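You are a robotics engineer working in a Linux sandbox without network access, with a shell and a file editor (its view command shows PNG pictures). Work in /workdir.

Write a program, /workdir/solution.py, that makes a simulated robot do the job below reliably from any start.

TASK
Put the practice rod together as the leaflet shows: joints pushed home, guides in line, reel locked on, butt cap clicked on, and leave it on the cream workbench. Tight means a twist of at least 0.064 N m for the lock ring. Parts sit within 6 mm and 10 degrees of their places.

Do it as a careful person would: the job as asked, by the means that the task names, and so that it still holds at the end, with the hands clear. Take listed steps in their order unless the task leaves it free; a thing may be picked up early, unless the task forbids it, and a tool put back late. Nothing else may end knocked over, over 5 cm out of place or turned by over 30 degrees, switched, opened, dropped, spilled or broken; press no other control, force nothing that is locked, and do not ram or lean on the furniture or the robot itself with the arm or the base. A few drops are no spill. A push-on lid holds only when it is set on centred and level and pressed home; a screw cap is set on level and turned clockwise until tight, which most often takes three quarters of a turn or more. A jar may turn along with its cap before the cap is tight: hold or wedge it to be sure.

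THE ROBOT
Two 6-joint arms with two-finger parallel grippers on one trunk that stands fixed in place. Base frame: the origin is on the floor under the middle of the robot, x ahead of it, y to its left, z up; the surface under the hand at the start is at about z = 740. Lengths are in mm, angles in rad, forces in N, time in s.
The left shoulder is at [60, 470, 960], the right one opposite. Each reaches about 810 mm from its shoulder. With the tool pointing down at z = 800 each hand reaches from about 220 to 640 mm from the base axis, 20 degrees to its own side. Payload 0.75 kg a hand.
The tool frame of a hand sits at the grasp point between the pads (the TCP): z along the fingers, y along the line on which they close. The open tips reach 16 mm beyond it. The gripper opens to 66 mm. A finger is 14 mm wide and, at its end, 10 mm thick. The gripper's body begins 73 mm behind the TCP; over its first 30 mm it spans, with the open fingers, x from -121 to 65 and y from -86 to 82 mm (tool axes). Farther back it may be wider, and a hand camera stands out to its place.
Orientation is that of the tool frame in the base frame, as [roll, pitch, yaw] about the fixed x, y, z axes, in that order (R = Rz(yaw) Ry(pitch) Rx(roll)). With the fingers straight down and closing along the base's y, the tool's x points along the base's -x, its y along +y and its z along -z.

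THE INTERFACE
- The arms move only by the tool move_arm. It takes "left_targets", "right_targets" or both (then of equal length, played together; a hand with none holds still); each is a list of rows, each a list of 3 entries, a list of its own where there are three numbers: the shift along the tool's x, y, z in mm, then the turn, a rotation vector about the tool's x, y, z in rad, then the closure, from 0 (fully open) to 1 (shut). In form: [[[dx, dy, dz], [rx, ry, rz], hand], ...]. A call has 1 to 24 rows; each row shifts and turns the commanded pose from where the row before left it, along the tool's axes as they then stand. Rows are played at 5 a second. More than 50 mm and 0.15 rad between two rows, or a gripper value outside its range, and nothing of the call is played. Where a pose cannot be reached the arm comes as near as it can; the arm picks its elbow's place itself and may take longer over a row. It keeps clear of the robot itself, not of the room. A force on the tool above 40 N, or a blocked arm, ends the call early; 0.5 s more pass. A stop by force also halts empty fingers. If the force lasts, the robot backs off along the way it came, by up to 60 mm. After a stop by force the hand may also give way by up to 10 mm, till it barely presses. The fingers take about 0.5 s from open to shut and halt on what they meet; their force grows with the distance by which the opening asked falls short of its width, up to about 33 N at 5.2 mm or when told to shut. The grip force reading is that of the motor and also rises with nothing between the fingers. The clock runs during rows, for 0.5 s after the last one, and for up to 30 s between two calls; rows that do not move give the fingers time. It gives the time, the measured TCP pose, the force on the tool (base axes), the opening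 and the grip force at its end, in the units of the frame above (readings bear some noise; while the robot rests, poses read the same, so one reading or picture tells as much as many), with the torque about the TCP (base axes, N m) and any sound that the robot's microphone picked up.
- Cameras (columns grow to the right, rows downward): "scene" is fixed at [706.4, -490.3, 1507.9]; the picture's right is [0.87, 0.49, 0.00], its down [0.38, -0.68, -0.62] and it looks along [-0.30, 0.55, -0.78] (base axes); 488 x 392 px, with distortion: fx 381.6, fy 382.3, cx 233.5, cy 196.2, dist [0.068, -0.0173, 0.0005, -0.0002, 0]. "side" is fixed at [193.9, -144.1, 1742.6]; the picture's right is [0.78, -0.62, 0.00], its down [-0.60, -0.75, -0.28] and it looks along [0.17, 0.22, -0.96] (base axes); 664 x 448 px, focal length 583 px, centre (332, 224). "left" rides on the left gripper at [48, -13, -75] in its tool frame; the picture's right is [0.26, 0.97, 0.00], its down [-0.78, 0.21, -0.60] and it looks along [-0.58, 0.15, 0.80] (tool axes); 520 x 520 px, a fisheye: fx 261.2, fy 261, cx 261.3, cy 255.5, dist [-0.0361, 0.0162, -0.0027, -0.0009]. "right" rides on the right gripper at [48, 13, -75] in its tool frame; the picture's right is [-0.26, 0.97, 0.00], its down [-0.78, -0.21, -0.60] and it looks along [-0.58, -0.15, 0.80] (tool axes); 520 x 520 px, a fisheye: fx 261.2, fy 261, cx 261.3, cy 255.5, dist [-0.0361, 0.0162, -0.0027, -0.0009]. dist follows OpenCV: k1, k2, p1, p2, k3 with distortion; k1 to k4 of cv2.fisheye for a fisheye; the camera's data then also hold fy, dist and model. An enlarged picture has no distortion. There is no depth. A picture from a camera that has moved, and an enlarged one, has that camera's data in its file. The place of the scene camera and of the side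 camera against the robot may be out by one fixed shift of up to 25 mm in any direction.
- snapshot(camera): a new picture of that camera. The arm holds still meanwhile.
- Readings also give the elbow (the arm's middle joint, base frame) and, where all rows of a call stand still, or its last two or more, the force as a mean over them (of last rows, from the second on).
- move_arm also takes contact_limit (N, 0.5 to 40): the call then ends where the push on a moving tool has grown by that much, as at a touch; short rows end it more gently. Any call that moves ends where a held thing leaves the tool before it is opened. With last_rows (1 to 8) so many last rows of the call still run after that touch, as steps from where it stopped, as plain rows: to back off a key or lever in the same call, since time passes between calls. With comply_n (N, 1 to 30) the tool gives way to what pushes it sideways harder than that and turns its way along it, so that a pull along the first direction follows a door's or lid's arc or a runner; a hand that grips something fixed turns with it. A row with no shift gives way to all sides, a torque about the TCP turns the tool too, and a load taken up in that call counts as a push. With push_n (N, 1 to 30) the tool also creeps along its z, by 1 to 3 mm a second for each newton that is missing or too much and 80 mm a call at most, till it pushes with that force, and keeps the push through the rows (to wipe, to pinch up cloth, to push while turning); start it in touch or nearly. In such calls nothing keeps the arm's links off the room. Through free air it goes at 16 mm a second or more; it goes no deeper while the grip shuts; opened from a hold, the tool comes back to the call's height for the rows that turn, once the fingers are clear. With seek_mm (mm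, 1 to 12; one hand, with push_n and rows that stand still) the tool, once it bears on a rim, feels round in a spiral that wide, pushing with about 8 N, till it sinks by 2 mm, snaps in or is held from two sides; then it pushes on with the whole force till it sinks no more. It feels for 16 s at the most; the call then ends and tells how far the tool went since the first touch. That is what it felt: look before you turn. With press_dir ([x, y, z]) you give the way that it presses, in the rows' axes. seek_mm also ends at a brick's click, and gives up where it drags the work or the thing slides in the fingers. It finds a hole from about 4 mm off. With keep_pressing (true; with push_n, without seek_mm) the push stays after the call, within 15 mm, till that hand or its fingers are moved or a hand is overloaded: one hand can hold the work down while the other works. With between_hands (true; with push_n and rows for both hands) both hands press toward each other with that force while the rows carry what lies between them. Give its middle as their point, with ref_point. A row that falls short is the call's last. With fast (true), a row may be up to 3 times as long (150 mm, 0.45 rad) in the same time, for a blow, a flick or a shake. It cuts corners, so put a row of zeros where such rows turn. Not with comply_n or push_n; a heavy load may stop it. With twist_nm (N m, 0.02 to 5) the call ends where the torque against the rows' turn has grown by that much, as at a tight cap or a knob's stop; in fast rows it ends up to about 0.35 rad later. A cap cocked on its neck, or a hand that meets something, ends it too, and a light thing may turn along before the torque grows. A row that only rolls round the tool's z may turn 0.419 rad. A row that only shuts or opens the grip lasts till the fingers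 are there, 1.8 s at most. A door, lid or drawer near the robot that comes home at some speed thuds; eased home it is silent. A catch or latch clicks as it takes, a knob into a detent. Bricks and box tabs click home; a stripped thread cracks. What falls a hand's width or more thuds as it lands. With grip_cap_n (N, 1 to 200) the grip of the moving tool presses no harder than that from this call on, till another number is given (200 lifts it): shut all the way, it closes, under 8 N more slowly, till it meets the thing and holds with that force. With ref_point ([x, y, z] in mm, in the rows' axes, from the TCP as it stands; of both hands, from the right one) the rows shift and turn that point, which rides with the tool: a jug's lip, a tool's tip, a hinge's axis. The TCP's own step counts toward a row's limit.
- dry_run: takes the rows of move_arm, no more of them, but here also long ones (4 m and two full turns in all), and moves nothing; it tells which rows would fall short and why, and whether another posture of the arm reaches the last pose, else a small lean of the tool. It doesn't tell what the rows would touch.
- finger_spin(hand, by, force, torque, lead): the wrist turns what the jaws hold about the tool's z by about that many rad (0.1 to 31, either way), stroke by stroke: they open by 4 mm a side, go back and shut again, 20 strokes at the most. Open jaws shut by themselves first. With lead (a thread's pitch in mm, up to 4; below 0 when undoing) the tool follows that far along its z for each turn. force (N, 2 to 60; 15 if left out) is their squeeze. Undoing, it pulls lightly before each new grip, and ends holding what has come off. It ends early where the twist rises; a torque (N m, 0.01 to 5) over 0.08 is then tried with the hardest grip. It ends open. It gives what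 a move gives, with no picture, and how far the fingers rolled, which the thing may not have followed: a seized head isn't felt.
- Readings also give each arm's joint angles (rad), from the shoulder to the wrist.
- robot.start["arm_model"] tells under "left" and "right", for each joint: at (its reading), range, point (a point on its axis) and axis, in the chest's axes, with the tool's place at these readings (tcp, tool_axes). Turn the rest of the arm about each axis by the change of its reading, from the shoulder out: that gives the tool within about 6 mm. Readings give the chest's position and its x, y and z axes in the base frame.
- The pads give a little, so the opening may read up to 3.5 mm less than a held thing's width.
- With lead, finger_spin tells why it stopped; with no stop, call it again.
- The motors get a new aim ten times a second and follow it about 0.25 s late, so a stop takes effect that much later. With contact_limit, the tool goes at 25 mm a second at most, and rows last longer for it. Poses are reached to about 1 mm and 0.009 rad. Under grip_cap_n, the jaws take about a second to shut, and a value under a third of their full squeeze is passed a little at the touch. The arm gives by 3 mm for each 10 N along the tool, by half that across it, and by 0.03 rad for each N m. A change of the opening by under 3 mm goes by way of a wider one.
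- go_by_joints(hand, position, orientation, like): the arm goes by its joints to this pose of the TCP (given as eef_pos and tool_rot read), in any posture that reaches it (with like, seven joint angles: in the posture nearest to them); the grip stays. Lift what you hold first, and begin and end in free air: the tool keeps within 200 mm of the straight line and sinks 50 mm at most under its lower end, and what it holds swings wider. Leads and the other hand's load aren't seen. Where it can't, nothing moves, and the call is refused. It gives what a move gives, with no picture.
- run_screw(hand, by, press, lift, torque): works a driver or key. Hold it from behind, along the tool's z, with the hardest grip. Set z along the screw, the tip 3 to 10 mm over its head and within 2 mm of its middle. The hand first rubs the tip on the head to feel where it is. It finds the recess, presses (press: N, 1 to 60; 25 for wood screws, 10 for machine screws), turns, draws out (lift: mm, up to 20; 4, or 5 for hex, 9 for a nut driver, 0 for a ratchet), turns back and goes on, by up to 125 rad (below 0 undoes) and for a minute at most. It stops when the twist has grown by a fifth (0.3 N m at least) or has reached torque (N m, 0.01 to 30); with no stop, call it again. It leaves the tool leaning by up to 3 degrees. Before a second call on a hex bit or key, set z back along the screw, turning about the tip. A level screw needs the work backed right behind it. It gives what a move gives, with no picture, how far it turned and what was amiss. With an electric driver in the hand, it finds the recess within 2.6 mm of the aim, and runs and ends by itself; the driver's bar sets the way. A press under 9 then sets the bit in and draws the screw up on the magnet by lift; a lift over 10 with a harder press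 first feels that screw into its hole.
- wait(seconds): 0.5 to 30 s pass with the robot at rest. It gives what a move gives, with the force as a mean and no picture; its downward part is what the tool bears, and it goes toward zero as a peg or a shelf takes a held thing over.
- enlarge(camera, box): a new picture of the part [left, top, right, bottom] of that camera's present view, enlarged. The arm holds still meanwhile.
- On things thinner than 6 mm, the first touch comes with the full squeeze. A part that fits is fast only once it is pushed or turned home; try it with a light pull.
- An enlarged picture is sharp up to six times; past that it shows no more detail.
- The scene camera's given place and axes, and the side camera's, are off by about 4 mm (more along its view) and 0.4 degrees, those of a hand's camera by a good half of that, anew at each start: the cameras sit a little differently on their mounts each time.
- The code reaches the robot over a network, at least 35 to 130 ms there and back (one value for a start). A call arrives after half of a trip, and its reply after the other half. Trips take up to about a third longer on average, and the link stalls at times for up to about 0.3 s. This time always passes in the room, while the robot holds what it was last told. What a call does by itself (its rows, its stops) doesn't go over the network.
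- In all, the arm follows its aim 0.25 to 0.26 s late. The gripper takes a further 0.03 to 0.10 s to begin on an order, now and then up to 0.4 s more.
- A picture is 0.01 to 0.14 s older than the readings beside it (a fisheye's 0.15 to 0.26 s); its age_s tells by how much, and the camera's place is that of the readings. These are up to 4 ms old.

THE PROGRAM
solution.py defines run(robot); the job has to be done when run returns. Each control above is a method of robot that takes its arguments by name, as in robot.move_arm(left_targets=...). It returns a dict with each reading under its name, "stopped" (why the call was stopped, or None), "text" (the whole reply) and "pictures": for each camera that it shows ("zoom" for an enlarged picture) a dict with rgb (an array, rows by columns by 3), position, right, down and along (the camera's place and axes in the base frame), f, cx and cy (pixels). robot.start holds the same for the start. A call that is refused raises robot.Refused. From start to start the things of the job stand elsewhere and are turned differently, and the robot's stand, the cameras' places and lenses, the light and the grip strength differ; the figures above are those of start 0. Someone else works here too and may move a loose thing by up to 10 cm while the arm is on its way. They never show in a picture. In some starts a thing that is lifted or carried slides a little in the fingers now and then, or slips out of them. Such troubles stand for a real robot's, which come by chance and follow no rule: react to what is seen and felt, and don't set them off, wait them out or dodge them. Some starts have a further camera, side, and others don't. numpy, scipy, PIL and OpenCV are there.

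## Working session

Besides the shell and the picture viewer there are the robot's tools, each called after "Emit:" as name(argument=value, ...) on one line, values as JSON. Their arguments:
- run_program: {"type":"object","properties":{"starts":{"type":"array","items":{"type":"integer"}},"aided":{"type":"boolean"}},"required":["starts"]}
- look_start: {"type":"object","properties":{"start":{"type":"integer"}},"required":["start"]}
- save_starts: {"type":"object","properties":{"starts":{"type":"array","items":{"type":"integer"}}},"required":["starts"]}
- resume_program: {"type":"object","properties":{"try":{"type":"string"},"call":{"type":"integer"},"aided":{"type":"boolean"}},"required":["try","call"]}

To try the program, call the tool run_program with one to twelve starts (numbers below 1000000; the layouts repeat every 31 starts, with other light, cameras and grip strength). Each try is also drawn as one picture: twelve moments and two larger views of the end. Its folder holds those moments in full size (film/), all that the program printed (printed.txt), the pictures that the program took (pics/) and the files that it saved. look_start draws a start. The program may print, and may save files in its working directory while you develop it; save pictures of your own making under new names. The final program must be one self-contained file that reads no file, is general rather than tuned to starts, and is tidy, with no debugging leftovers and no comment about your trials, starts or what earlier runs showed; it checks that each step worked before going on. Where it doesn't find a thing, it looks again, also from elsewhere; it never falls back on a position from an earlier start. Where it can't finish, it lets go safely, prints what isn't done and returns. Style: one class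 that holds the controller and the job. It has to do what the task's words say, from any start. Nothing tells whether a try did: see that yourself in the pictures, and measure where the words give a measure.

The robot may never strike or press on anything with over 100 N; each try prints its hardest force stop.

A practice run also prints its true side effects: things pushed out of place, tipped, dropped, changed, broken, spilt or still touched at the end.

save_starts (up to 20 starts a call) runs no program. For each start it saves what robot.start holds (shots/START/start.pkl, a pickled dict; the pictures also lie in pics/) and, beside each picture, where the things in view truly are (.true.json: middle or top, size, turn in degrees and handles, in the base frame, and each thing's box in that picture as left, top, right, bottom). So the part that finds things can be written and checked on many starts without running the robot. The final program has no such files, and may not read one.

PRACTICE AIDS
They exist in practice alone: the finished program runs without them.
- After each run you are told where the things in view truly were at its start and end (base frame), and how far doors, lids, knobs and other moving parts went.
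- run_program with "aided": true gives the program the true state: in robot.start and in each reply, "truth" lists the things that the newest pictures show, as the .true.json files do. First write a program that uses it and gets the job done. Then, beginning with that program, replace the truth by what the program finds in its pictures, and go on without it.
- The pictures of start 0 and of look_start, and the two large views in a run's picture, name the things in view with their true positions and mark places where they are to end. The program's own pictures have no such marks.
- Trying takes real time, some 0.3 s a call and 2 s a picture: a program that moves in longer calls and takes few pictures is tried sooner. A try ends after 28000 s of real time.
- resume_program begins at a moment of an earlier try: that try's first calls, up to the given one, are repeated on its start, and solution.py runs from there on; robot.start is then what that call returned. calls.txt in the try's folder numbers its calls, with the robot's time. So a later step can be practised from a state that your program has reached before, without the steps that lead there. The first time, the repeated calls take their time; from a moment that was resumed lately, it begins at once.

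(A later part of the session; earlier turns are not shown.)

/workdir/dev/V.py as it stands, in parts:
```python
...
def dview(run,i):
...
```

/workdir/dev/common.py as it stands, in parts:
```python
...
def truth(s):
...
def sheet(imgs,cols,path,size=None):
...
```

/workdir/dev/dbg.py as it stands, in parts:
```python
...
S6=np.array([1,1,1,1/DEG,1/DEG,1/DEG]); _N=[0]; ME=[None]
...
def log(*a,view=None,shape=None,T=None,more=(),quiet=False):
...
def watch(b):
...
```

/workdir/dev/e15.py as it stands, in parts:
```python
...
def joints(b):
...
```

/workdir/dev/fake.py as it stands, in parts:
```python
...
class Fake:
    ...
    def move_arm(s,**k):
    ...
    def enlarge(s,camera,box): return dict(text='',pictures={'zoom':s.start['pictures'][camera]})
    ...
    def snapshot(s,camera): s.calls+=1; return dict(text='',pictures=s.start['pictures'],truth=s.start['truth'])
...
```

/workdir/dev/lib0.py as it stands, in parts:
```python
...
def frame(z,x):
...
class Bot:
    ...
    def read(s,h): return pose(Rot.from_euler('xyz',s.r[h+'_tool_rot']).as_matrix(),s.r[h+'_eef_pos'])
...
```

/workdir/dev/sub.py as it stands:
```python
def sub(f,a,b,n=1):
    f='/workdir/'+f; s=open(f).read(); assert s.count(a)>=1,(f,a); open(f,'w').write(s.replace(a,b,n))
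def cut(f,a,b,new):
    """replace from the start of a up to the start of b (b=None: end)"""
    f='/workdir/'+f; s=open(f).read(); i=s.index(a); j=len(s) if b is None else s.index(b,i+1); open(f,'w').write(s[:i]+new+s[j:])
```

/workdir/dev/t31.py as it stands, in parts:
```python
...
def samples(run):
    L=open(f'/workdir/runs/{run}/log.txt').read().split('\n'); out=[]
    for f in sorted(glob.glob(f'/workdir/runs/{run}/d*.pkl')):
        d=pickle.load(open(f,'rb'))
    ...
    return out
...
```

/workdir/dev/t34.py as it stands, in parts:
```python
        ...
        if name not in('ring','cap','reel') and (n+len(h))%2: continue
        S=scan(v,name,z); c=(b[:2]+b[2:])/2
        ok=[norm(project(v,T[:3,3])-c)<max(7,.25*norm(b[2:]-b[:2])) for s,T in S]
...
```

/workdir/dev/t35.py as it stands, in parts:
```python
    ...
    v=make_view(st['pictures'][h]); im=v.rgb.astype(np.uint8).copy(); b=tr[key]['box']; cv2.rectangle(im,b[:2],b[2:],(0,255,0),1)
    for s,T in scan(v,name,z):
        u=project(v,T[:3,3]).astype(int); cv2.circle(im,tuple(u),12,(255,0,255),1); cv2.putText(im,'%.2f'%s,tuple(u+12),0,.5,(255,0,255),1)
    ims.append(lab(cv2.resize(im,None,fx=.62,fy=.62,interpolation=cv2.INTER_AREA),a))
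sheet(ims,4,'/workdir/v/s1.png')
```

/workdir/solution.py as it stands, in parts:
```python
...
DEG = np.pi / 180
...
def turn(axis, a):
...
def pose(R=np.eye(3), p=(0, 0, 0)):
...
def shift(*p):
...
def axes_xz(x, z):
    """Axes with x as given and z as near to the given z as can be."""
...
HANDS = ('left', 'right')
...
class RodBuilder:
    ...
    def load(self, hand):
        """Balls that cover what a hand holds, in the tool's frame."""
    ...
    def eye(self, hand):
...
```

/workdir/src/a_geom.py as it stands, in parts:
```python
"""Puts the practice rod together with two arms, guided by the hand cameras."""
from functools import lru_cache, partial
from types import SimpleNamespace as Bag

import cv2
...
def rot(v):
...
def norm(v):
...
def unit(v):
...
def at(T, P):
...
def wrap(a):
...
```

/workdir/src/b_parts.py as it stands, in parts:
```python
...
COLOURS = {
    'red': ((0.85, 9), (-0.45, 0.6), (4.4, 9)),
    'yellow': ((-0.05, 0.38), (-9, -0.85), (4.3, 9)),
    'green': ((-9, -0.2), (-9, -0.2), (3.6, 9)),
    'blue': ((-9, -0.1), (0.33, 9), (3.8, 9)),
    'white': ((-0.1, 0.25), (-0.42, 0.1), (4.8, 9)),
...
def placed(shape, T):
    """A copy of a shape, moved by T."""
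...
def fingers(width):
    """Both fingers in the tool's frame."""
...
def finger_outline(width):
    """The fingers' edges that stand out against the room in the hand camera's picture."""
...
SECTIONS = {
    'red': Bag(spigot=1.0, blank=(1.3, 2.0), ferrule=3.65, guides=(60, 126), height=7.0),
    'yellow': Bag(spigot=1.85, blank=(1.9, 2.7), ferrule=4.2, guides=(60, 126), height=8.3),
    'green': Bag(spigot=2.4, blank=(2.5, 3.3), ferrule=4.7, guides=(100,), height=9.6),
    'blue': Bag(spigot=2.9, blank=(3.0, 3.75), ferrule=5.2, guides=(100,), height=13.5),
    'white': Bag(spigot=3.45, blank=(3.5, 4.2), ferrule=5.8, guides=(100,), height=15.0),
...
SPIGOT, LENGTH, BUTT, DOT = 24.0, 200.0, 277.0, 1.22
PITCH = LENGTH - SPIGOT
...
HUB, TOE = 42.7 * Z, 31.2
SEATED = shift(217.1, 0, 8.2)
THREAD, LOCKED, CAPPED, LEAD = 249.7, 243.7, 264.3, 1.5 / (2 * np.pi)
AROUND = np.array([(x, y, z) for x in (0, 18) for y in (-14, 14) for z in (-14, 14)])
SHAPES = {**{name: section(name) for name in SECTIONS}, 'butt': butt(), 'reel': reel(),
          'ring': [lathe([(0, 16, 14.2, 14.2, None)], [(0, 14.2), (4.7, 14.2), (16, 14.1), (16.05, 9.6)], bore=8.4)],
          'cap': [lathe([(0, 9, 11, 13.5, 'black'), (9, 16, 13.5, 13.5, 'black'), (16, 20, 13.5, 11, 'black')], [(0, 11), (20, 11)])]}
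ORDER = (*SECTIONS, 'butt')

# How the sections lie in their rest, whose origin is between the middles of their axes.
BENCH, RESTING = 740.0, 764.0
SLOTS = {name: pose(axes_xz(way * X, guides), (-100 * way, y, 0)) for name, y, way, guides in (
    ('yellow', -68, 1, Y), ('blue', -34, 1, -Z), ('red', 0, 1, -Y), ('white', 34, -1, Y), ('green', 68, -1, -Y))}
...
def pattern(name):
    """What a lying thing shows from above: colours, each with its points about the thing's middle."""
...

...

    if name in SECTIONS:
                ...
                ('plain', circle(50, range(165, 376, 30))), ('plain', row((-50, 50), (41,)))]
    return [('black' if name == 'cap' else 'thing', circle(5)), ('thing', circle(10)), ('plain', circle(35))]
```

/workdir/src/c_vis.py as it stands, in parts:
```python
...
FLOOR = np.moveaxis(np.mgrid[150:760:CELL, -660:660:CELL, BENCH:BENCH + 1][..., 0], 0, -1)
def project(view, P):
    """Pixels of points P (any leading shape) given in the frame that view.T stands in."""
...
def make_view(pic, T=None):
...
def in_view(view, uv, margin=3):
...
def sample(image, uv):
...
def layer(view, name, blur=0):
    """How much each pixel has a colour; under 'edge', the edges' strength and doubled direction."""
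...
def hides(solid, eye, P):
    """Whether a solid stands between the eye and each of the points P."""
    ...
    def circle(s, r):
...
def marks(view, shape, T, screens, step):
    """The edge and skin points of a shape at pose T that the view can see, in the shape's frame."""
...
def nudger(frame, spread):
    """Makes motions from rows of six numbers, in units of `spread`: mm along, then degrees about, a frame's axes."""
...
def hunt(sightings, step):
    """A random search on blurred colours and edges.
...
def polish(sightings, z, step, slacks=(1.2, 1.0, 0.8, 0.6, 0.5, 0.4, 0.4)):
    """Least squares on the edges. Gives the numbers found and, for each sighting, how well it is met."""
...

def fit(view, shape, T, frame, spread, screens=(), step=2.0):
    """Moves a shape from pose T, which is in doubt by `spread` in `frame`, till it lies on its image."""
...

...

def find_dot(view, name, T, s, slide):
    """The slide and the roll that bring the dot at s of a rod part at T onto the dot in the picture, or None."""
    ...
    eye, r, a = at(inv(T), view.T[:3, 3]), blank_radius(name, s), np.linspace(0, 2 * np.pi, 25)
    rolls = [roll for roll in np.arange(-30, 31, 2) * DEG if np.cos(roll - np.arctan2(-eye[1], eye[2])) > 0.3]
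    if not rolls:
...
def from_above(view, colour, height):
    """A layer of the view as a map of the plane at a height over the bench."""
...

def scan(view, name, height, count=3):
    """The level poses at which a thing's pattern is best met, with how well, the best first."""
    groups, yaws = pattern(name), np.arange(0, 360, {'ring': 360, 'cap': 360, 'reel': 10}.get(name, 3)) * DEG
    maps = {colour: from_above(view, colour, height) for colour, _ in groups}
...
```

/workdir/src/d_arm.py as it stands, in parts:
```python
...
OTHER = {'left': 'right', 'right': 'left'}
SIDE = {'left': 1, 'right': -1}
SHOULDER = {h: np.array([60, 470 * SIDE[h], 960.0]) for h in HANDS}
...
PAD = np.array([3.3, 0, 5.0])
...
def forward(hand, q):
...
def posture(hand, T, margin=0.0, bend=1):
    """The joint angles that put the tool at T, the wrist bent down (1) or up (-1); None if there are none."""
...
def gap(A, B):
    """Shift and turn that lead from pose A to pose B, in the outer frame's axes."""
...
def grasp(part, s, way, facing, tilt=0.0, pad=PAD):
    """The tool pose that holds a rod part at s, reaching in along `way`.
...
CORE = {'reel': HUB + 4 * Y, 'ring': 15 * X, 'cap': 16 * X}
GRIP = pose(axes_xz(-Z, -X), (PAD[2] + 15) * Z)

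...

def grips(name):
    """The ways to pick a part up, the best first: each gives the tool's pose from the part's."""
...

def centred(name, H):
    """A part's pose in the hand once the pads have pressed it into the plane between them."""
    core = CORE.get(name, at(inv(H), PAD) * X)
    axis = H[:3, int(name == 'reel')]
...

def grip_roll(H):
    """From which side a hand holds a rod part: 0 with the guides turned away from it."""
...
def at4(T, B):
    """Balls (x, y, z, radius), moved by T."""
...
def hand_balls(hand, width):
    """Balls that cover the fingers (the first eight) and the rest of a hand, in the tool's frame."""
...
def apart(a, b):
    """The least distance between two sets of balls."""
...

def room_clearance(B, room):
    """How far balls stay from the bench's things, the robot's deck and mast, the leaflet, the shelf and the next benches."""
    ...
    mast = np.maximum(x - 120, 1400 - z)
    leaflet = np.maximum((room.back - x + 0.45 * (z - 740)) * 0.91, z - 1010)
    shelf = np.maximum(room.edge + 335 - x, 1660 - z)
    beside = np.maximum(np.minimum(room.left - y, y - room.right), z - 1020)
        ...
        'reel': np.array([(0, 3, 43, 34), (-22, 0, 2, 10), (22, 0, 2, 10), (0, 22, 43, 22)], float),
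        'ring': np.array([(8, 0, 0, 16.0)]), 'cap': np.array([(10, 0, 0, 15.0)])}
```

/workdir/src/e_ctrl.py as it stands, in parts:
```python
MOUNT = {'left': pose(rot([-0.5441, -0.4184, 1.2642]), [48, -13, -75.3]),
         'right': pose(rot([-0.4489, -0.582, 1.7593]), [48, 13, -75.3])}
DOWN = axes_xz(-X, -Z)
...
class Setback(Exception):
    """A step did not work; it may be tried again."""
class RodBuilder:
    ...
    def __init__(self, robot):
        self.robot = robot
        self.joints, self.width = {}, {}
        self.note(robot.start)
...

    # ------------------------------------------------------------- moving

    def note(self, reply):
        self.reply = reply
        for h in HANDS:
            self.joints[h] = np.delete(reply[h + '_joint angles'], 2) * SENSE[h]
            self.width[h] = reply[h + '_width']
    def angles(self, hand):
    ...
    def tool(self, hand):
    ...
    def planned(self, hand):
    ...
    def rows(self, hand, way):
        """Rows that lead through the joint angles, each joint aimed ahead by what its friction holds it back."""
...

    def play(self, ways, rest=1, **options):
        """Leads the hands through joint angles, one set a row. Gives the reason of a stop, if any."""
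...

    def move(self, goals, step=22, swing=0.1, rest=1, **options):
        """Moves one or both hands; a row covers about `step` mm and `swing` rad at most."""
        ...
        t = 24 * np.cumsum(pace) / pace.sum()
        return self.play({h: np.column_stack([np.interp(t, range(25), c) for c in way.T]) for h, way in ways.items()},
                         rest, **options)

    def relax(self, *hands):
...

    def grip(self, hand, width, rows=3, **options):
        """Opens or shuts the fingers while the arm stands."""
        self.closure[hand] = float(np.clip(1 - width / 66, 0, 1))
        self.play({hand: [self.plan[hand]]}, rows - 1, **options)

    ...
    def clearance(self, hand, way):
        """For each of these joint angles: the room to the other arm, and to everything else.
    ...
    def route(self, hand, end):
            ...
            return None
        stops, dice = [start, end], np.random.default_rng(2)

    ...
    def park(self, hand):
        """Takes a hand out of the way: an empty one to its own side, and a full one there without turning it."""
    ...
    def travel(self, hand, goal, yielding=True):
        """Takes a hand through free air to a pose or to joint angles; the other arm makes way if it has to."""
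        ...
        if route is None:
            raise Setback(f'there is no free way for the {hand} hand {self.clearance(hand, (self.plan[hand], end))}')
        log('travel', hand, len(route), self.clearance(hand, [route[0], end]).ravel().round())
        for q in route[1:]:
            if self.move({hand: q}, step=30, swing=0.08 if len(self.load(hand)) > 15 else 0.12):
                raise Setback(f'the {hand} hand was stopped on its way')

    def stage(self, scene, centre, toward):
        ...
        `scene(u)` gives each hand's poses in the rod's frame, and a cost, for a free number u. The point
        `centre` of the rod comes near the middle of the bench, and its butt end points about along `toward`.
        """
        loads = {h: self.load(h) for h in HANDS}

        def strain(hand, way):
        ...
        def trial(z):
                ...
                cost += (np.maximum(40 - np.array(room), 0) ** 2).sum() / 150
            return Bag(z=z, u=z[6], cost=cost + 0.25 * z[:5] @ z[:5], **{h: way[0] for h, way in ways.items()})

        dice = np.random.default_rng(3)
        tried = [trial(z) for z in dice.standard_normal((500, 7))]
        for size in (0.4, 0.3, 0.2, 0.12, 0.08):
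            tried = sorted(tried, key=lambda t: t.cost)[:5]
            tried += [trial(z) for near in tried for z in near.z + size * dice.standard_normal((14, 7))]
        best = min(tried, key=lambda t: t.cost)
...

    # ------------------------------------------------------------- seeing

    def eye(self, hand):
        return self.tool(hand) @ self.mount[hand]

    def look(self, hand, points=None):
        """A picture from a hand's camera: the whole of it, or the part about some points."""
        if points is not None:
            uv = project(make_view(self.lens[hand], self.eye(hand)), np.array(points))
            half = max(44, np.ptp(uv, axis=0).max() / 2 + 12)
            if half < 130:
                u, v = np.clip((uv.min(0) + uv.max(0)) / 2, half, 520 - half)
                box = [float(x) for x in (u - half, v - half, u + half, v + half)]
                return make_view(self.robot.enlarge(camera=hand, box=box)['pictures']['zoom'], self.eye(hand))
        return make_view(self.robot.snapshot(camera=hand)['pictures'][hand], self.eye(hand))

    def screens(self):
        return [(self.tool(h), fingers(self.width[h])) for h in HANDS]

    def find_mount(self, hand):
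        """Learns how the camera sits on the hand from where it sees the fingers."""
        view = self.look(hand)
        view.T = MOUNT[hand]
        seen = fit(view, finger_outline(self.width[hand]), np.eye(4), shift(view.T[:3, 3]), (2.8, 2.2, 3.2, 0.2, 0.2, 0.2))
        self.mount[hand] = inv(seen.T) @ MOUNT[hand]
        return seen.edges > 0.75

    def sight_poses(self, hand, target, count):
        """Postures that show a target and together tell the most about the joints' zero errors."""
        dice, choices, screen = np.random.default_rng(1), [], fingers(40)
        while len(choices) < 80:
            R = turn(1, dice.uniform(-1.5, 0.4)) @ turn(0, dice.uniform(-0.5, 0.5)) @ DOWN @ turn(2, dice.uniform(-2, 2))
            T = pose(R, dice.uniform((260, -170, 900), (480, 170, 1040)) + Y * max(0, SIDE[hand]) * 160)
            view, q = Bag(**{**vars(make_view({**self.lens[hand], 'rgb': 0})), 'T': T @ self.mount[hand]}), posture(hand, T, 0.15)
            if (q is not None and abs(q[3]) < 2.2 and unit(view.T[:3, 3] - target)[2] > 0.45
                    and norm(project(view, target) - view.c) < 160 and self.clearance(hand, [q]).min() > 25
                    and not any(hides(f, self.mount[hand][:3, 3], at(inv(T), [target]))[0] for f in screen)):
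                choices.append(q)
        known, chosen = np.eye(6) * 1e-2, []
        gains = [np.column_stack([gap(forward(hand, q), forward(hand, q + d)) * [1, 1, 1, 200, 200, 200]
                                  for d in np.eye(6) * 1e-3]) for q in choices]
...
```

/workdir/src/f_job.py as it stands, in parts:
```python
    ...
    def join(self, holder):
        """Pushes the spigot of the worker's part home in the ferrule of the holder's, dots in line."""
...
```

```bash
cd /workdir; mkdir -p bak; cp -r src bak/src_ctx6; cp solution.py bak/sol_aided.py; cd dev; python3 - <<'E'
from sub import *
sub('src/b_parts.py',"THREAD, LOCKED, CAPPED, LEAD = 249.7, 243.7, 264.3,","THREAD, LOCKED, CAPPED, LEAD = 250.3, 245.0, 264.3,")
sub('src/b_parts.py',"""    return [('black' if name == 'cap' else 'thing', circle(5)), ('thing', circle(10)), ('plain', circle(35))]""",
"""    return [('thing', circle(11))] * 3 + [('plain', circle(33, range(a, a + 90, 30))) for a in range(0, 360, 90)]


def lying(name):
    \"\"\"How high over the bench a thing's pattern is, and the poses that the thing may have in the pattern's frame.\"\"\"
    if name in ORDER:
        middle = shift(-(BUTT if name == 'butt' else LENGTH) / 2, 0, 0)
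        return 20 if name == 'butt' else 15, [middle @ pose(turn(0, a * DEG)) for a in (90, -90, 0, 180)]
    if name == 'reel':
        return 24, [pose(axes_xz(X, -Y), -7 * Z) @ shift(-HUB)]
    return (RESTING - BENCH, [np.eye(4)]) if name == 'rest' else (10, [pose(axes_xz(Z, X), -10 * Z)])""")
cut('src/c_vis.py',"def fit(view, shape","def find_dot",'''def fit(view, shape, T, frame, spread, screens=(), step=2.0, widths=(1,), enough=0.78):
    """Moves a shape from pose T, which is in doubt by `spread` in `frame`, till it lies on its image.

    The doubt is widened by each of the `widths` in turn, till a fit has merit enough.
    """
    expected, tried = max(14, 0.6 * marks(view, shape, T, screens, step)[0][:, 6].sum()), []
    for wider in widths:
        motions = nudger(frame, np.multiply(spread, wider))
        sightings = [(view, shape, lambda z: motions(z) @ T, screens)]
        for z in [hunt(sightings, step)] + [np.zeros(6)] * (not tried):
            found = polish(sightings, z, step)[1][0]
            found.merit = (found.edges + 0.2 * found.colour) * min(1, found.count / expected) - 0.01 * wider
            tried.append(found)
        if best_fit(tried).merit > enough:
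            break
    return best_fit(tried)


def best_fit(fits):
    return max(fits, key=lambda found: found.merit)


''')
sub('src/c_vis.py',"np.arange(-30, 31, 2) * DEG","np.arange(-60, 61, 2) * DEG")
sub('src/c_vis.py',"def scan(view, name, height, count=3):","def scan(view, name, count=4):")
sub('src/c_vis.py',"""    groups, yaws = pattern(name), np""","""    groups, height = pattern(name), lying(name)[0]
    yaws = np""")
open('/workdir/src/c_vis.py','a').write('''

def front_edge(views):
    """How far ahead the bench begins."""
    plain = sum(from_above(view, 'plain', 0) for view in views)[:120, 70:-70].sum(1)
    seen = sum(in_view(view, project(view, FLOOR)) for view in views)[:120, 70:-70].sum(1)
    profile = np.r_[np.zeros(12), plain / np.maximum(seen, 30)]
    rise = np.convolve(profile, np.repeat([1, -1], 12), 'valid')
    return FLOOR[rise.argmax(), 0, 0]
''')
E
cat > t37.py <<'E'
exec(open('V.py').read())
for r in ('039_start3','039_start4','039_start5','039_start8','039_start11','039_start22','037_start8','032_start3'):
    fs=sorted(glob.glob(f'/workdir/runs/{r}/pics/00[12]_*.png')); V=[]
    for f in fs:
        p=json.load(open(f[:-4]+'.json')); p['rgb']=np.array(Image.open(f).convert('RGB')); V.append(make_view(p))
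    n=int(r.split('start')[1]); print(r,[f[-12:] for f in fs],truth(n)['cream workbench']['top'][0]-340,front_edge(V),[front_edge([v]) for v in V])
o=[]
for n in range(31):
    st=load(n); o.append(front_edge([make_view(st['pictures'][h]) for h in HANDS])-truth(n)['cream workbench']['top'][0]+340)
print(np.array(o))
E
python3 t37.py; sed -i 's/S=scan(v,name,z)/S=scan(v,name)/' t34.py; sed -i 's/in scan(v,name,z)/in scan(v,name)/' t35.py; python3 t34.py ring cap butt rest yellow
```

```text
039_start3 ['002_left.png'] 235.0 242.5 [np.float64(242.5)]
039_start4 ['002_left.png'] 185.0 192.5 [np.float64(192.5)]
039_start5 ['002_left.png'] 335.0 327.5 [np.float64(327.5)]
039_start8 ['002_left.png'] 235.0 232.5 [np.float64(232.5)]
039_start11 ['002_left.png'] 235.0 225.0 [np.float64(225.0)]
039_start22 ['002_left.png'] 185.0 192.5 [np.float64(192.5)]
037_start8 ['002_left.png'] 235.0 232.5 [np.float64(232.5)]
032_start3 ['002_left.png'] 235.0 245.0 [np.float64(245.0)]
[  0.  -35.   -2.5   7.5 -22.5 -17.5 -27.5  -5.   -7.5  17.5  15.   -5.   -7.5  -5.   32.5  -7.5 -10.   -2.5  10.  -17.5  -7.5   5.   12.5 -12.5  35.    7.5 -20.   -5.  -12.5   0.    2.5]
ring n 52 rank [np.int64(21), np.int64(15), np.int64(0), np.int64(15)] true [0.82 0.96 0.97 0.99] false [0.9 1.  1. ] 0.1s miss 4l 6l 8l 9l 9r 14l 15r 16r 17r 18r 19l 22l 25l 29l 30l
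cap n 49 rank [np.int64(24), np.int64(5), np.int64(2), np.int64(18)] true [0.81 0.96 0.99 1.  ] false [0.93 0.98 1.  ] 0.1s miss 2l 2r 3l 5l 6l 11l 12l 14l 15l 16r 17l 18l 21l 22l 23l 24l 29l 30l
butt n 25 rank [np.int64(11), np.int64(0), np.int64(1), np.int64(13)] true [0.7  0.77 0.84 0.95] false [0.72 0.84 0.86] 0.4s miss 1r 4l 6l 7r 10l 14l 16l 18l 24l 25r 26l 28l 30l
rest n 31 rank [np.int64(25), np.int64(0), np.int64(1), np.int64(5)] true [0.33 0.45 0.68 0.97] false [0.34 0.38 0.54] 0.4s miss 5r 15r 17r 19r 21r
yellow n 30 rank [np.int64(22), np.int64(5), np.int64(0), np.int64(2)] true [0.4  0.6  0.77 0.94] false [0.6  0.71 0.75] 0.3s miss 5r 11r
```

```bash
cd /workdir; grep -h 'held at' runs/039_*/log.txt | awk '{print $NF}' | sort -n | awk '{a[NR]=$1} END{print a[1],a[3],a[10],a[20],a[NR]}'; grep -h -B1 'held at' runs/039_start3/log.txt | tail -6 | cut -c1-170; cd dev; cat > t38.py <<'E'
exec(open('V.py').read())
for wn,s,tilt in (('yellow',78,22),('green',58,20),('butt',68,20)):
    o=[]
    for rel in range(-90,91,10):
        A=grasp(np.eye(4),155,turn(0,np.pi)@Z,1,15*DEG); B=grasp(shift(PITCH-3,0,0),s,turn(0,np.pi+rel*DEG)@Z,-1,tilt*DEG)
        h=('left','right') if wn=='butt' else ('right','left')
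        o.append(apart(at4(A,hand_balls(h[0],4)),at4(B,hand_balls(h[1],5))))
    print(wn,np.round(o))
for s0,t0,s1 in ((78,0,155),(58,20,155),(68,20,135),(80,5,135)):
    o=[]
    for rel in range(60,301,15):
        A=grasp(np.eye(4),s1,Z,1,15*DEG); B=grasp(np.eye(4),s0,turn(0,rel*DEG)@Z,-1,t0*DEG)
        o.append(apart(at4(A,hand_balls('right',40))[8:],at4(B,hand_balls('left',20))[8:]))
    print(s0,s1,np.round(o))
E
python3 t38.py
```

```text
1.80 1.90 2.30 3.00 60.80
--
 432.5 [103] see left white 0.96 0.35 64 [-0.29  0.67 -0.1   0.46 -1.2  -0.26]
 432.5     held at [154.78   0.91  -1.1 ] dir [ 0.96 -0.    0.28] g -170.32 w 7.20
--
 450.1 [107] see right butt 0.93 0.85 108 [ -0.22   3.82 -20.75  15.11   0.68   0.55]
 450.1     held at [66.51 21.54  0.14] dir [-1.    0.01 -0.09] g 89.25 w 8.40
yellow [78. 77. 72. 67. 64. 54. 43. 34. 28. 25. 28. 34. 43. 54. 58. 61. 65. 71. 77.]
green [57. 57. 52. 47. 43. 40. 27. 15.  6.  2.  6. 14. 26. 37. 39. 43. 48. 54. 57.]
butt [67. 61. 56. 51. 48. 45. 33. 22. 15. 12. 15. 23. 33. 46. 52. 55. 60. 66. 67.]
78 155 [ -7.  -4.  10.  31.  54.  77.  99. 103. 105. 103.  99.  77.  54.  31.  10.  -4.  -7.]
58 155 [-18. -17.  -2.  20.  44.  67.  89.  93.  94.  93.  89.  67.  44.  20.  -2. -17. -18.]
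68 135 [-41. -43. -16.  11.  37.  62.  85. 105. 106. 105.  85.  62.  37.  11. -16. -43. -41.]
80 135 [-33. -32.  -9.  18.  44.  69.  91. 112. 113. 110.  91.  69.  44.  18.  -9. -32. -33.]
```

```bash
cd /workdir; git mv 2>/dev/null; mv src/g_fit.py src/h_fit.py; mv src/f_job.py src/g_job.py; cd dev; python3 - <<'E'
from sub import *
# ---- geometry / arm
sub('src/a_geom.py',"from functools import lru_cache, partial\n","from functools import lru_cache, partial\nfrom itertools import product\n")
open('/workdir/src/a_geom.py','a').write('''

def aside(a, other, least):
    """The angle nearest to a that is at least so far from the other one."""
    return other + np.pi + np.clip(wrap(a - other - np.pi), least - np.pi, np.pi - least)


def level(T, height):
    """A pose brought to a height, with its x in the plane and its z up."""
    return pose(turn(2, np.arctan2(T[1, 0], T[0, 0])), (*T[:2, 3], height))
''')
sub('src/b_parts.py',"ORDER = (*SECTIONS, 'butt')\n","ORDER, FITTINGS = (*SECTIONS, 'butt'), ('reel', 'ring', 'cap')\n")
sub('src/c_vis.py','def find_dot(','''def banded(view, name, T, screens):
    """Whether a rod section at T shows the colour that it is named for; true for any other thing."""
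    if name not in SECTIONS:
        return True
    skin = marks(view, SHAPES[name], T, screens, 2)[1]
    P = at(T, skin[skin[:, 3] == list(COLOURS).index(name), :3])
    share = sample(layer(view, name), project(view, P)[None]).mean() if len(P) else 0
    log('   band', name, float(share))
    return share > 0.15


def find_dot(''')
cut('src/d_arm.py',"def grips(name):","def centred(",'''def grips(name, stray):
    """The ways to pick a part up, each with its cost; each gives the tool's pose from the part's.

    A stray section may lie on the bare bench or across another, so it is taken with the fingertips.
    """
    if name in FITTINGS:
        yaws = range(-30, 31, 15) if name == 'reel' else range(-90, 91, 30)
        return [(abs(lean) + abs(yaw) / 25, partial(grasp_from_above, name, yaw=yaw * DEG, lean=lean * DEG))
                for lean in range(-30, 31, 5) for yaw in yaws]
    places = [(0, NEAR_END[name], {'red': 0, 'yellow': 22}.get(name, 20))] + [(32, 78, 15)] * (name == 'red')
    places += [(120, s, tilt) for s in (110, 150, 170) for tilt in (-15, 0, 15)] * (stray or name == 'butt')
    pad = PAD + 5 * Z * (stray and name != 'butt')
    return [(cost + abs(lean) + 30 * (abs(lean) > 30),
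             lambda T, s=s, tilt=tilt, lean=lean: grasp(T, s, rot(T[:3, 0] * lean * DEG) @ -Z, -1, tilt * DEG, pad))
            for cost, s, tilt in places for lean in range(-40, 41, 5)]


''')
sub('src/d_arm.py',"GRIP = pose(","""NEAR_END = {'red': 78, 'yellow': 78, 'green': 58, 'blue': 58, 'white': 58, 'butt': 68}
OPENING = {**dict.fromkeys(SECTIONS, 28), 'butt': 42, 'reel': 66, 'ring': 44, 'cap': 44}
GRIP = pose(""")
sub('src/d_arm.py',"def grip_roll(H):",'''def grip_place(H):
    """Where along a rod part a hand holds it."""
    return at(inv(H), PAD)[0]


def grip_roll(H):''')
sub('src/d_arm.py',"core = CORE.get(name, at(inv(H), PAD) * X)","core = CORE.get(name, grip_place(H) * X)")
sub('src/d_arm.py',"""def room_clearance(B, room):""",'''def leaflet_clearance(B, back):
    """How far each ball's middle is from the leaflet, which leans away from a foot behind `back`."""
    return np.maximum((back - B[:, 0] + 0.45 * (B[:, 2] - BENCH)) * 0.91, B[:, 2] - 1010)


def room_clearance(B, room):''')
sub('src/d_arm.py',"    leaflet = np.maximum((room.back - x + 0.45 * (z - 740)) * 0.91, z - 1010)\n","    leaflet = leaflet_clearance(B, room.back)\n")
sub('src/d_arm.py',"""'cap': np.array([(10, 0, 0, 15.0)])}""","""'cap': np.array([(10, 0, 0, 15.0)]),
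        'rest': np.array([(x, y, -38, 20.0) for x in np.linspace(-95, 95, 7) for y in np.linspace(-82, 82, 7)] +
                         [(x, y, -6, 10) for x in (-60, 60) for y in np.linspace(-80, 80, 11)]),
        'cradle': np.array([(x, y, -14, 14.0) for x in np.linspace(68, 188, 7) for y in (-13, 13)])}""")

# ---- controller
F='src/e_ctrl.py'
cut(F,"        self.joints, self.width = {}, {}","    # ------------------------------------------------------------- moving",'''        self.joints, self.width, self.clicks = {}, {}, 0
        self.note(robot.start)
        self.aim, self.plan = dict(self.joints), dict(self.joints)
        self.offset = {h: np.zeros(6) for h in HANDS}
        self.lag = {h: np.array([[-3, -24, -9, -3, -3, -3], [3, 10, 6, 3, 3, 3]]) * 1e-3 for h in HANDS}
        self.trend = {h: np.zeros(6) for h in HANDS}
        self.closure = {h: 0.0 for h in HANDS}
        self.mount, self.lens = dict(MOUNT), robot.start['pictures']
        self.room = Bag(edge=200, back=540, left=640, right=-580)
        self.dice = np.random.default_rng(0)
        self.place, self.strays, self.search_near = {}, set(), np.array([450, 220])
        self.held = {h: None for h in HANDS}
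        self.rod, self.fitted, self.twist = ['red'], {}, 0.0
        self.calibrated = self.locked = self.laid_down = False
        self.skew, self.way_out, self.failures = np.eye(4), None, 0

''')
sub(F,"""        self.reply = reply
""","""        self.reply = reply
        self.clicks += any(word in reply.get('text', '').partition('heard')[2] for word in ('snap', 'click'))
""")
cut(F,"    def play(self","    def move(self",'''    def play(self, ways, rest=1):
        """Leads the hands through joint angles, one set a row, and learns from it how far the joints lag."""
        count = len(next(iter(ways.values()))) + rest
        ways = {h: np.vstack([way] + [way[-1]] * rest) for h, way in ways.items()}
        before = dict(self.joints)
        for i in range(0, count, 24):
            self.note(self.robot.move_arm(**{h + '_targets': self.rows(h, way[i:i + 24]) for h, way in ways.items()}))
            watch(self)
            astray = i + 24 >= count and any(abs(self.joints[h] - self.aim[h]).max() > 0.5 for h in ways)
            if self.reply['stopped'] or 'out of reach' in self.reply['text'] or astray:
                reason = str(self.reply['stopped'] or 'an arm fell short')
                for h in HANDS:
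                    if h in ways or h in reason:
                        self.aim[h], self.plan[h] = self.joints[h], self.angles(h)
                raise Setback(reason)
        for h in ways:
            for k in np.flatnonzero((abs(self.joints[h] - before[h]) > 0.08) & (abs(self.trend[h]) == 1)):
                side = int(self.trend[h][k] > 0)
                self.lag[h][side, k] += 0.3 * np.clip(self.aim[h][k] - self.joints[h][k] - self.lag[h][side, k], -0.01, 0.01)

''')
sub(F,"def move(self, goals, step=22, swing=0.1, rest=1, **options):","def move(self, goals, step=22, swing=0.1, rest=1):")
sub(F,"""        return self.play({h: np.column_stack([np.interp(t, range(25), c) for c in way.T]) for h, way in ways.items()},
                         rest, **options)
""","""        self.play({h: np.column_stack([np.interp(t, range(25), c) for c in way.T]) for h, way in ways.items()}, rest)

    def nudge(self, hand, d, **pace):
        self.move({hand: shift(d) @ self.planned(hand)}, **pace)
""")
sub(F,"def grip(self, hand, width, rows=3, **options):","def grip(self, hand, width, rows=3):")
sub(F,"rows - 1, **options)","rows - 1)")
sub(F,"stops, dice = [start, end], np.random.default_rng(2)","stops, dice = [start, end], self.dice")
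sub(F,"""            raise Setback(f'there is no free way for the {hand} hand {self.clearance(hand, (self.plan[hand], end))}')""",
"""            log('NO WAY', self.clearance(hand, (self.plan[hand], end)).ravel())
            raise Setback(f'there is no free way for the {hand} hand')""")
sub(F,"""            if self.move({hand: q}, step=30, swing=0.08 if len(self.load(hand)) > 15 else 0.12):
                raise Setback(f'the {hand} hand was stopped on its way')
""","""            self.move({hand: q}, step=30, swing=0.08 if len(self.load(hand)) > 15 else 0.12)
""")
sub(F,"""points about along `toward`.
        \"\"\"
        loads = {h: self.load(h) for h in HANDS}
""","""points about along `toward`;
        after a failure, somewhere else is preferred.
        \"\"\"
        loads, wish = {h: self.load(h) for h in HANDS}, self.dice.normal(0, min(self.failures, 1.5), 6)
""")
sub(F,"""            return Bag(z=z, u=z[6], cost=cost + 0.25 * z[:5] @ z[:5], **{h: way[0] for h, way in ways.items()})

        dice = np.random.default_rng(3)
        tried = [trial(z) for z in dice.standard_normal((500, 7))]""","""            cost += 0.25 * norm((z[:6] - wish)[:6 if self.failures else 5]) ** 2
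            return Bag(z=z, u=z[6], cost=cost, **{h: way[0] for h, way in ways.items()})

        tried = [trial(z) for z in self.dice.standard_normal((500, 7))]""")
sub(F,"near.z + size * dice.standard_normal","near.z + size * self.dice.standard_normal")
s=open('/workdir/'+F).read(); i=s.index("    # ------------------------------------------------------------- seeing")
open('/workdir/'+F,'w').write(s[:i].rstrip('\n')+'\n')
open('/workdir/src/f_see.py','w').write('''
    # ------------------------------------------------------------- seeing

    def eye(self, hand):
        return self.tool(hand) @ self.mount[hand]

    def look(self, hand, points=None):
        """A picture from a hand's camera: the whole of it, or the part about some points."""
        if points is not None:
            uv = project(make_view(self.lens[hand], self.eye(hand)), np.array(points))
            half = max(44, np.ptp(uv, axis=0).max() / 2 + 12)
            if half < 130:
                u, v = np.clip((uv.min(0) + uv.max(0)) / 2, half, 520 - half)
                box = [float(x) for x in (u - half, v - half, u + half, v + half)]
                return make_view(self.robot.enlarge(camera=hand, box=box)['pictures']['zoom'], self.eye(hand))
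        return make_view(self.robot.snapshot(camera=hand)['pictures'][hand], self.eye(hand))

    def screens(self):
        return [(self.tool(h), fingers(self.width[h])) for h in HANDS]

    def shape(self, name, neighbours=1, fittings=FITTINGS):
        """A part together with its neighbours in the rod, and with what is fitted to it."""
        if name not in self.rod:
            return SHAPES[name]
        k = self.rod.index(name)
        parts = {other: shift(PITCH * (i - k), 0, 0) for i, other in enumerate(self.rod) if abs(i - k) <= neighbours}
        parts.update({other: T for other, T in self.fitted.items() if other in fittings and name == 'butt'})
        return [solid for other, T in parts.items() for solid in placed(SHAPES[other], T)]

    def see(self, hand, name, T, spread, frame):
        """Looks at a part that is expected at T, and gives its pose."""
        view, shape = self.look(hand), self.shape(name)
        found = fit(view, shape, T, frame, spread, self.screens(), widths=(1, 2.2, 4))
        log('see', hand, name, found.merit, found.colour, int(found.count), gap(frame, found.T @ inv(T) @ frame) * S6, view=view, shape=shape, T=found.T)
        if found.merit < 0.65 or name in self.place and not banded(view, name, found.T, self.screens()):
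            if self.place.pop(name, None) is not None:
                self.search_near = frame[:2, 3]
            raise Setback(f'the {name} part is not where it was')
        return found.T

    def lookouts(self):
        """Postures in which a free hand sees the bench, patch by patch, from where the search begins."""
        patches = [np.r_[self.dice.normal((x, y), 15), BENCH] for x in (350, 510) for y in range(-500, 501, 200)]
        for P in sorted(patches, key=lambda P: norm(P[:2] - self.search_near)):
            for hand, lean in product(HANDS if P[1] > 0 else HANDS[::-1], (0, 15, 30, 45)):
                R = level(pose(axes_xz(P - SHOULDER[hand], Z)), 0)[:3, :3] @ turn(1, -lean * DEG) @ DOWN
                q = posture(hand, pose(R, P - 280 * R[:, 2]), 0.08)
                if not self.held[hand] and q is not None and self.clearance(hand, [q])[0, 1] > 10:
                    yield hand, q
                    break

    def spot(self, hand, view, name):
        """Looks closely at the likely places of a thing in a view. Gives its pose, or None."""
        spread = {'rest': (6, 6, 12, 3, 3, 3), 'reel': (4, 4, 4, 2, 2, 10), 'ring': (3, 3, 2, 1, 1, 0.01),
                  'cap': (3, 3, 2, 1, 1, 0.01)}.get(name, (5, 4, 8, 12, 2, 2))
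        outline = np.vstack([P for _, P in pattern(name)]) @ np.eye(2, 3)
        for score, seed in scan(view, name):
            if score < {'rest': 0.4, 'ring': 0.75, 'cap': 0.75}.get(name, 0.55):
                break
            zoom = self.look(hand, at(seed, outline))
            fits = {guess: best_fit(fit(zoom, self.shape(guess), seed @ T, seed, spread, self.screens(), 4 if name == 'rest' else 1.5)
                                    for T in lying(guess)[1])
                    for guess in (('ring', 'cap') if name in ('ring', 'cap') else (name,))}
            found = fits[name]
            log('spot', hand, name, float(score), found.T[:3, 3], *[f'{k} {f.merit:.2f} {f.colour:.2f}' for k, f in fits.items()], view=zoom, shape=self.shape(name), T=found.T)
            if found is best_fit(fits.values()) and found.merit > 0.72 and banded(zoom, name, found.T, self.screens()):
                return found.T

    def find(self, names):
        """Searches the bench till all these things are found. Gives the hand that looked last."""
        for hand, q in self.lookouts():
            self.closure[hand] = 0.0
            self.travel(hand, q)
            view = self.look(hand)
            log('lookout', hand, self.tool(hand)[:3, 3], view=view)
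            for name in [name for name in names if name not in self.place]:
                T = self.spot(hand, view, name)
                if T is not None:
                    self.place[name] = T
                    if name in SECTIONS:
                        self.strays.add(name)
                    if name == 'butt' and 'cradle' not in self.place:
                        self.place['cradle'], self.room.back = level(T, RESTING), at(T, BUTT / 2 * X)[0] + 40
            if all(name in self.place for name in names):
                return hand
        raise Setback('not found on the bench: ' + ', '.join(name for name in names if name not in self.place))

    # -------------------------------------------------------- calibrating

    def find_mount(self, hand):
        """Learns how the camera sits on the hand from where it sees the fingers."""
        view = self.look(hand)
        view.T = MOUNT[hand]
        found = fit(view, finger_outline(self.width[hand]), np.eye(4), shift(view.T[:3, 3]), (2.8, 2.2, 3.2, 0.2, 0.2, 0.2))
        log('mount', hand, found.merit, (inv(found.T) @ MOUNT[hand])[:3, 3])
        if found.merit < 0.7:
            raise Setback(f'the {hand} camera does not show its fingers clearly')
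        self.mount[hand] = inv(found.T) @ MOUNT[hand]

    def sight_poses(self, hand, target, count=6):
        """Postures that show a target and together tell the most about the joints' zero errors."""
        dice, choices, screen = self.dice, [], fingers(40)
        while len(choices) < 80:
            R = turn(1, dice.uniform(-1.5, 0.4)) @ turn(0, dice.uniform(-0.5, 0.5)) @ DOWN @ turn(2, dice.uniform(-2, 2))
            T = pose(R, dice.uniform((260, -170, 900), (480, 170, 1040)) + Y * max(0, SIDE[hand]) * 160)
            view, q = make_view({**self.lens[hand], 'rgb': 0}, T @ self.mount[hand]), posture(hand, T, 0.15)
            if (q is not None and abs(q[3]) < 2.2 and unit(view.T[:3, 3] - target)[2] > 0.45
                    and norm(project(view, target) - view.c) < 160 and self.clearance(hand, [q]).min() > 25
                    and not any(hides(f, self.mount[hand][:3, 3], at(inv(T), [target]))[0] for f in screen)):
                choices.append(q)
        known, chosen = np.eye(6) * 1e-2, []
        gains = [np.column_stack([gap(forward(hand, q), forward(hand, q + d)) * [1, 1, 1, 200, 200, 200]
                                  for d in np.eye(6) * 1e-3]) for q in choices]
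        for _ in range(count):
            i = max(range(len(choices)), key=lambda i: np.linalg.slogdet(known + gains[i].T @ gains[i])[1])
            known += gains[i].T @ gains[i]
            gains.pop(i)
            chosen.append(choices.pop(i))
        return sorted(chosen, key=lambda q: q[5])

    def reconcile(self, seen, T):
        """Takes the joints' zero errors, and the rest's pose near T, that best explain how it was seen."""
        def rest(x):
            return level(shift(*x[12:14], 0) @ T @ pose(turn(2, x[14])), RESTING)

        def misfit(x):
            errors = [gap(forward(h, q + x[6 * HANDS.index(h):][:6]), rest(x) @ inv(M)) / [1.5, 1.5, 1.5, 0.007, 0.007, 0.007]
                      for h, q, M in seen]
            return np.concatenate(errors + [x[:12] / np.tile([0.015, 0.015, 0.015, 0.04, 0.04, 0.04], 2)])

        best = least_squares(misfit, np.r_[self.offset['left'], self.offset['right'], 0, 0, 0], loss='soft_l1', f_scale=2, x_scale='jac')
        for h, offset in zip(HANDS, best.x[:12].reshape(2, 6)):
            self.plan[h], self.offset[h] = self.plan[h] + offset - self.offset[h], offset
        return rest(best.x), np.median(norm(best.fun[:-12].reshape(-1, 6)))

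    def calibrate(self):
        """Learns the arms' errors by looking at the section rest from many postures, and where the bench begins."""
        for hand in HANDS:
            self.park(hand)
            self.find_mount(hand)
        self.place.clear()
        hand = self.find(['rest'])
        T = self.place['rest']
        seen, views = [(hand, self.joints[hand], inv(self.tool(hand)) @ T)], []
        corners = [(x, y, 0) for x in (-115, 115) for y in (-90, 90)]
        for hand in (hand, OTHER[hand]):
            T, _ = self.reconcile(seen, T)
            for q in self.sight_poses(hand, T[:3, 3]):
                self.travel(hand, q)
                view = self.look(hand, at(T, corners))
                found = fit(view, SHAPES['rest'], T, view.T, (6, 6, 6, 2, 2, 2), self.screens(), 4, (1, 2, 3))
                found = fit(view, SHAPES['rest'], found.T, found.T, (4, 4, 4, 3, 3, 3), self.screens(), 4)
                log('cal', hand, found.merit, found.colour, gap(T, found.T) * S6, view=view, shape=SHAPES['rest'], T=found.T)
                if found.merit > 0.62:
                    seen.append((hand, self.joints[hand], inv(self.tool(hand)) @ found.T))
                    T, _ = self.reconcile(seen, T)
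            self.park(hand)
            views.append(self.look(hand))
        T, misfit = self.reconcile(seen, T)
        log('offsets', *[self.offset[h] / DEG for h in HANDS], T[:2, 3], np.arctan2(T[1, 0], T[0, 0]) / DEG, 'misfit', misfit, 'edge', front_edge(views))
        if misfit > 4 or min(sum(h == hand for h, *_ in seen) for hand in HANDS) < 4:
            raise Setback('the views of the section rest do not agree')
        self.place = {'rest': T, **{name: T @ slot for name, slot in SLOTS.items()}}
        self.room.edge, self.search_near, self.calibrated = front_edge(views), np.array([470, -120]), True
''')
E
```

```text
(no output)
```

```bash
cd /workdir/dev; grep -h 'see right butt' ../runs/039_start5/log.txt | head -2 | cut -c1-80; cat > t39.py <<'E'
exec(open('V.py').read())
import re
ims=[]
for run in ('039_start5','039_start11'):
    i=int(re.search(r'\[(\d+)\] see right butt',open(f'/workdir/runs/{run}/log.txt').read()).group(1))
    v,d=dview(run,i); T=level(d['fitT'],764)
    S,W=np.meshgrid(np.arange(20,240,.4),np.arange(45,-45,-.4)); P=at(T,np.dstack([S,W,0*S]))
    im=sample(v.rgb,project(v,P)).astype(np.uint8)
    for s in range(40,240,20): cv2.putText(im,str(s),(int((s-20)/.4)-10,14),0,.4,(255,0,255),1); cv2.line(im,(int((s-20)/.4),16),(int((s-20)/.4),30),(255,0,255))
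    ims.append(im)
sheet(ims,2,'/workdir/v/s1.png')
E
python3 t39.py
```

```text
 469.1 [116] see right butt 0.86 0.83 253 [ 4.15  7.15  0.05 -0.13 -4.05  0.34]
 471.4 [117] see right butt 0.87 0.89 281 [ 0.72 -0.23 -0.15 -0.12 -0.03 -0.1 ]
```

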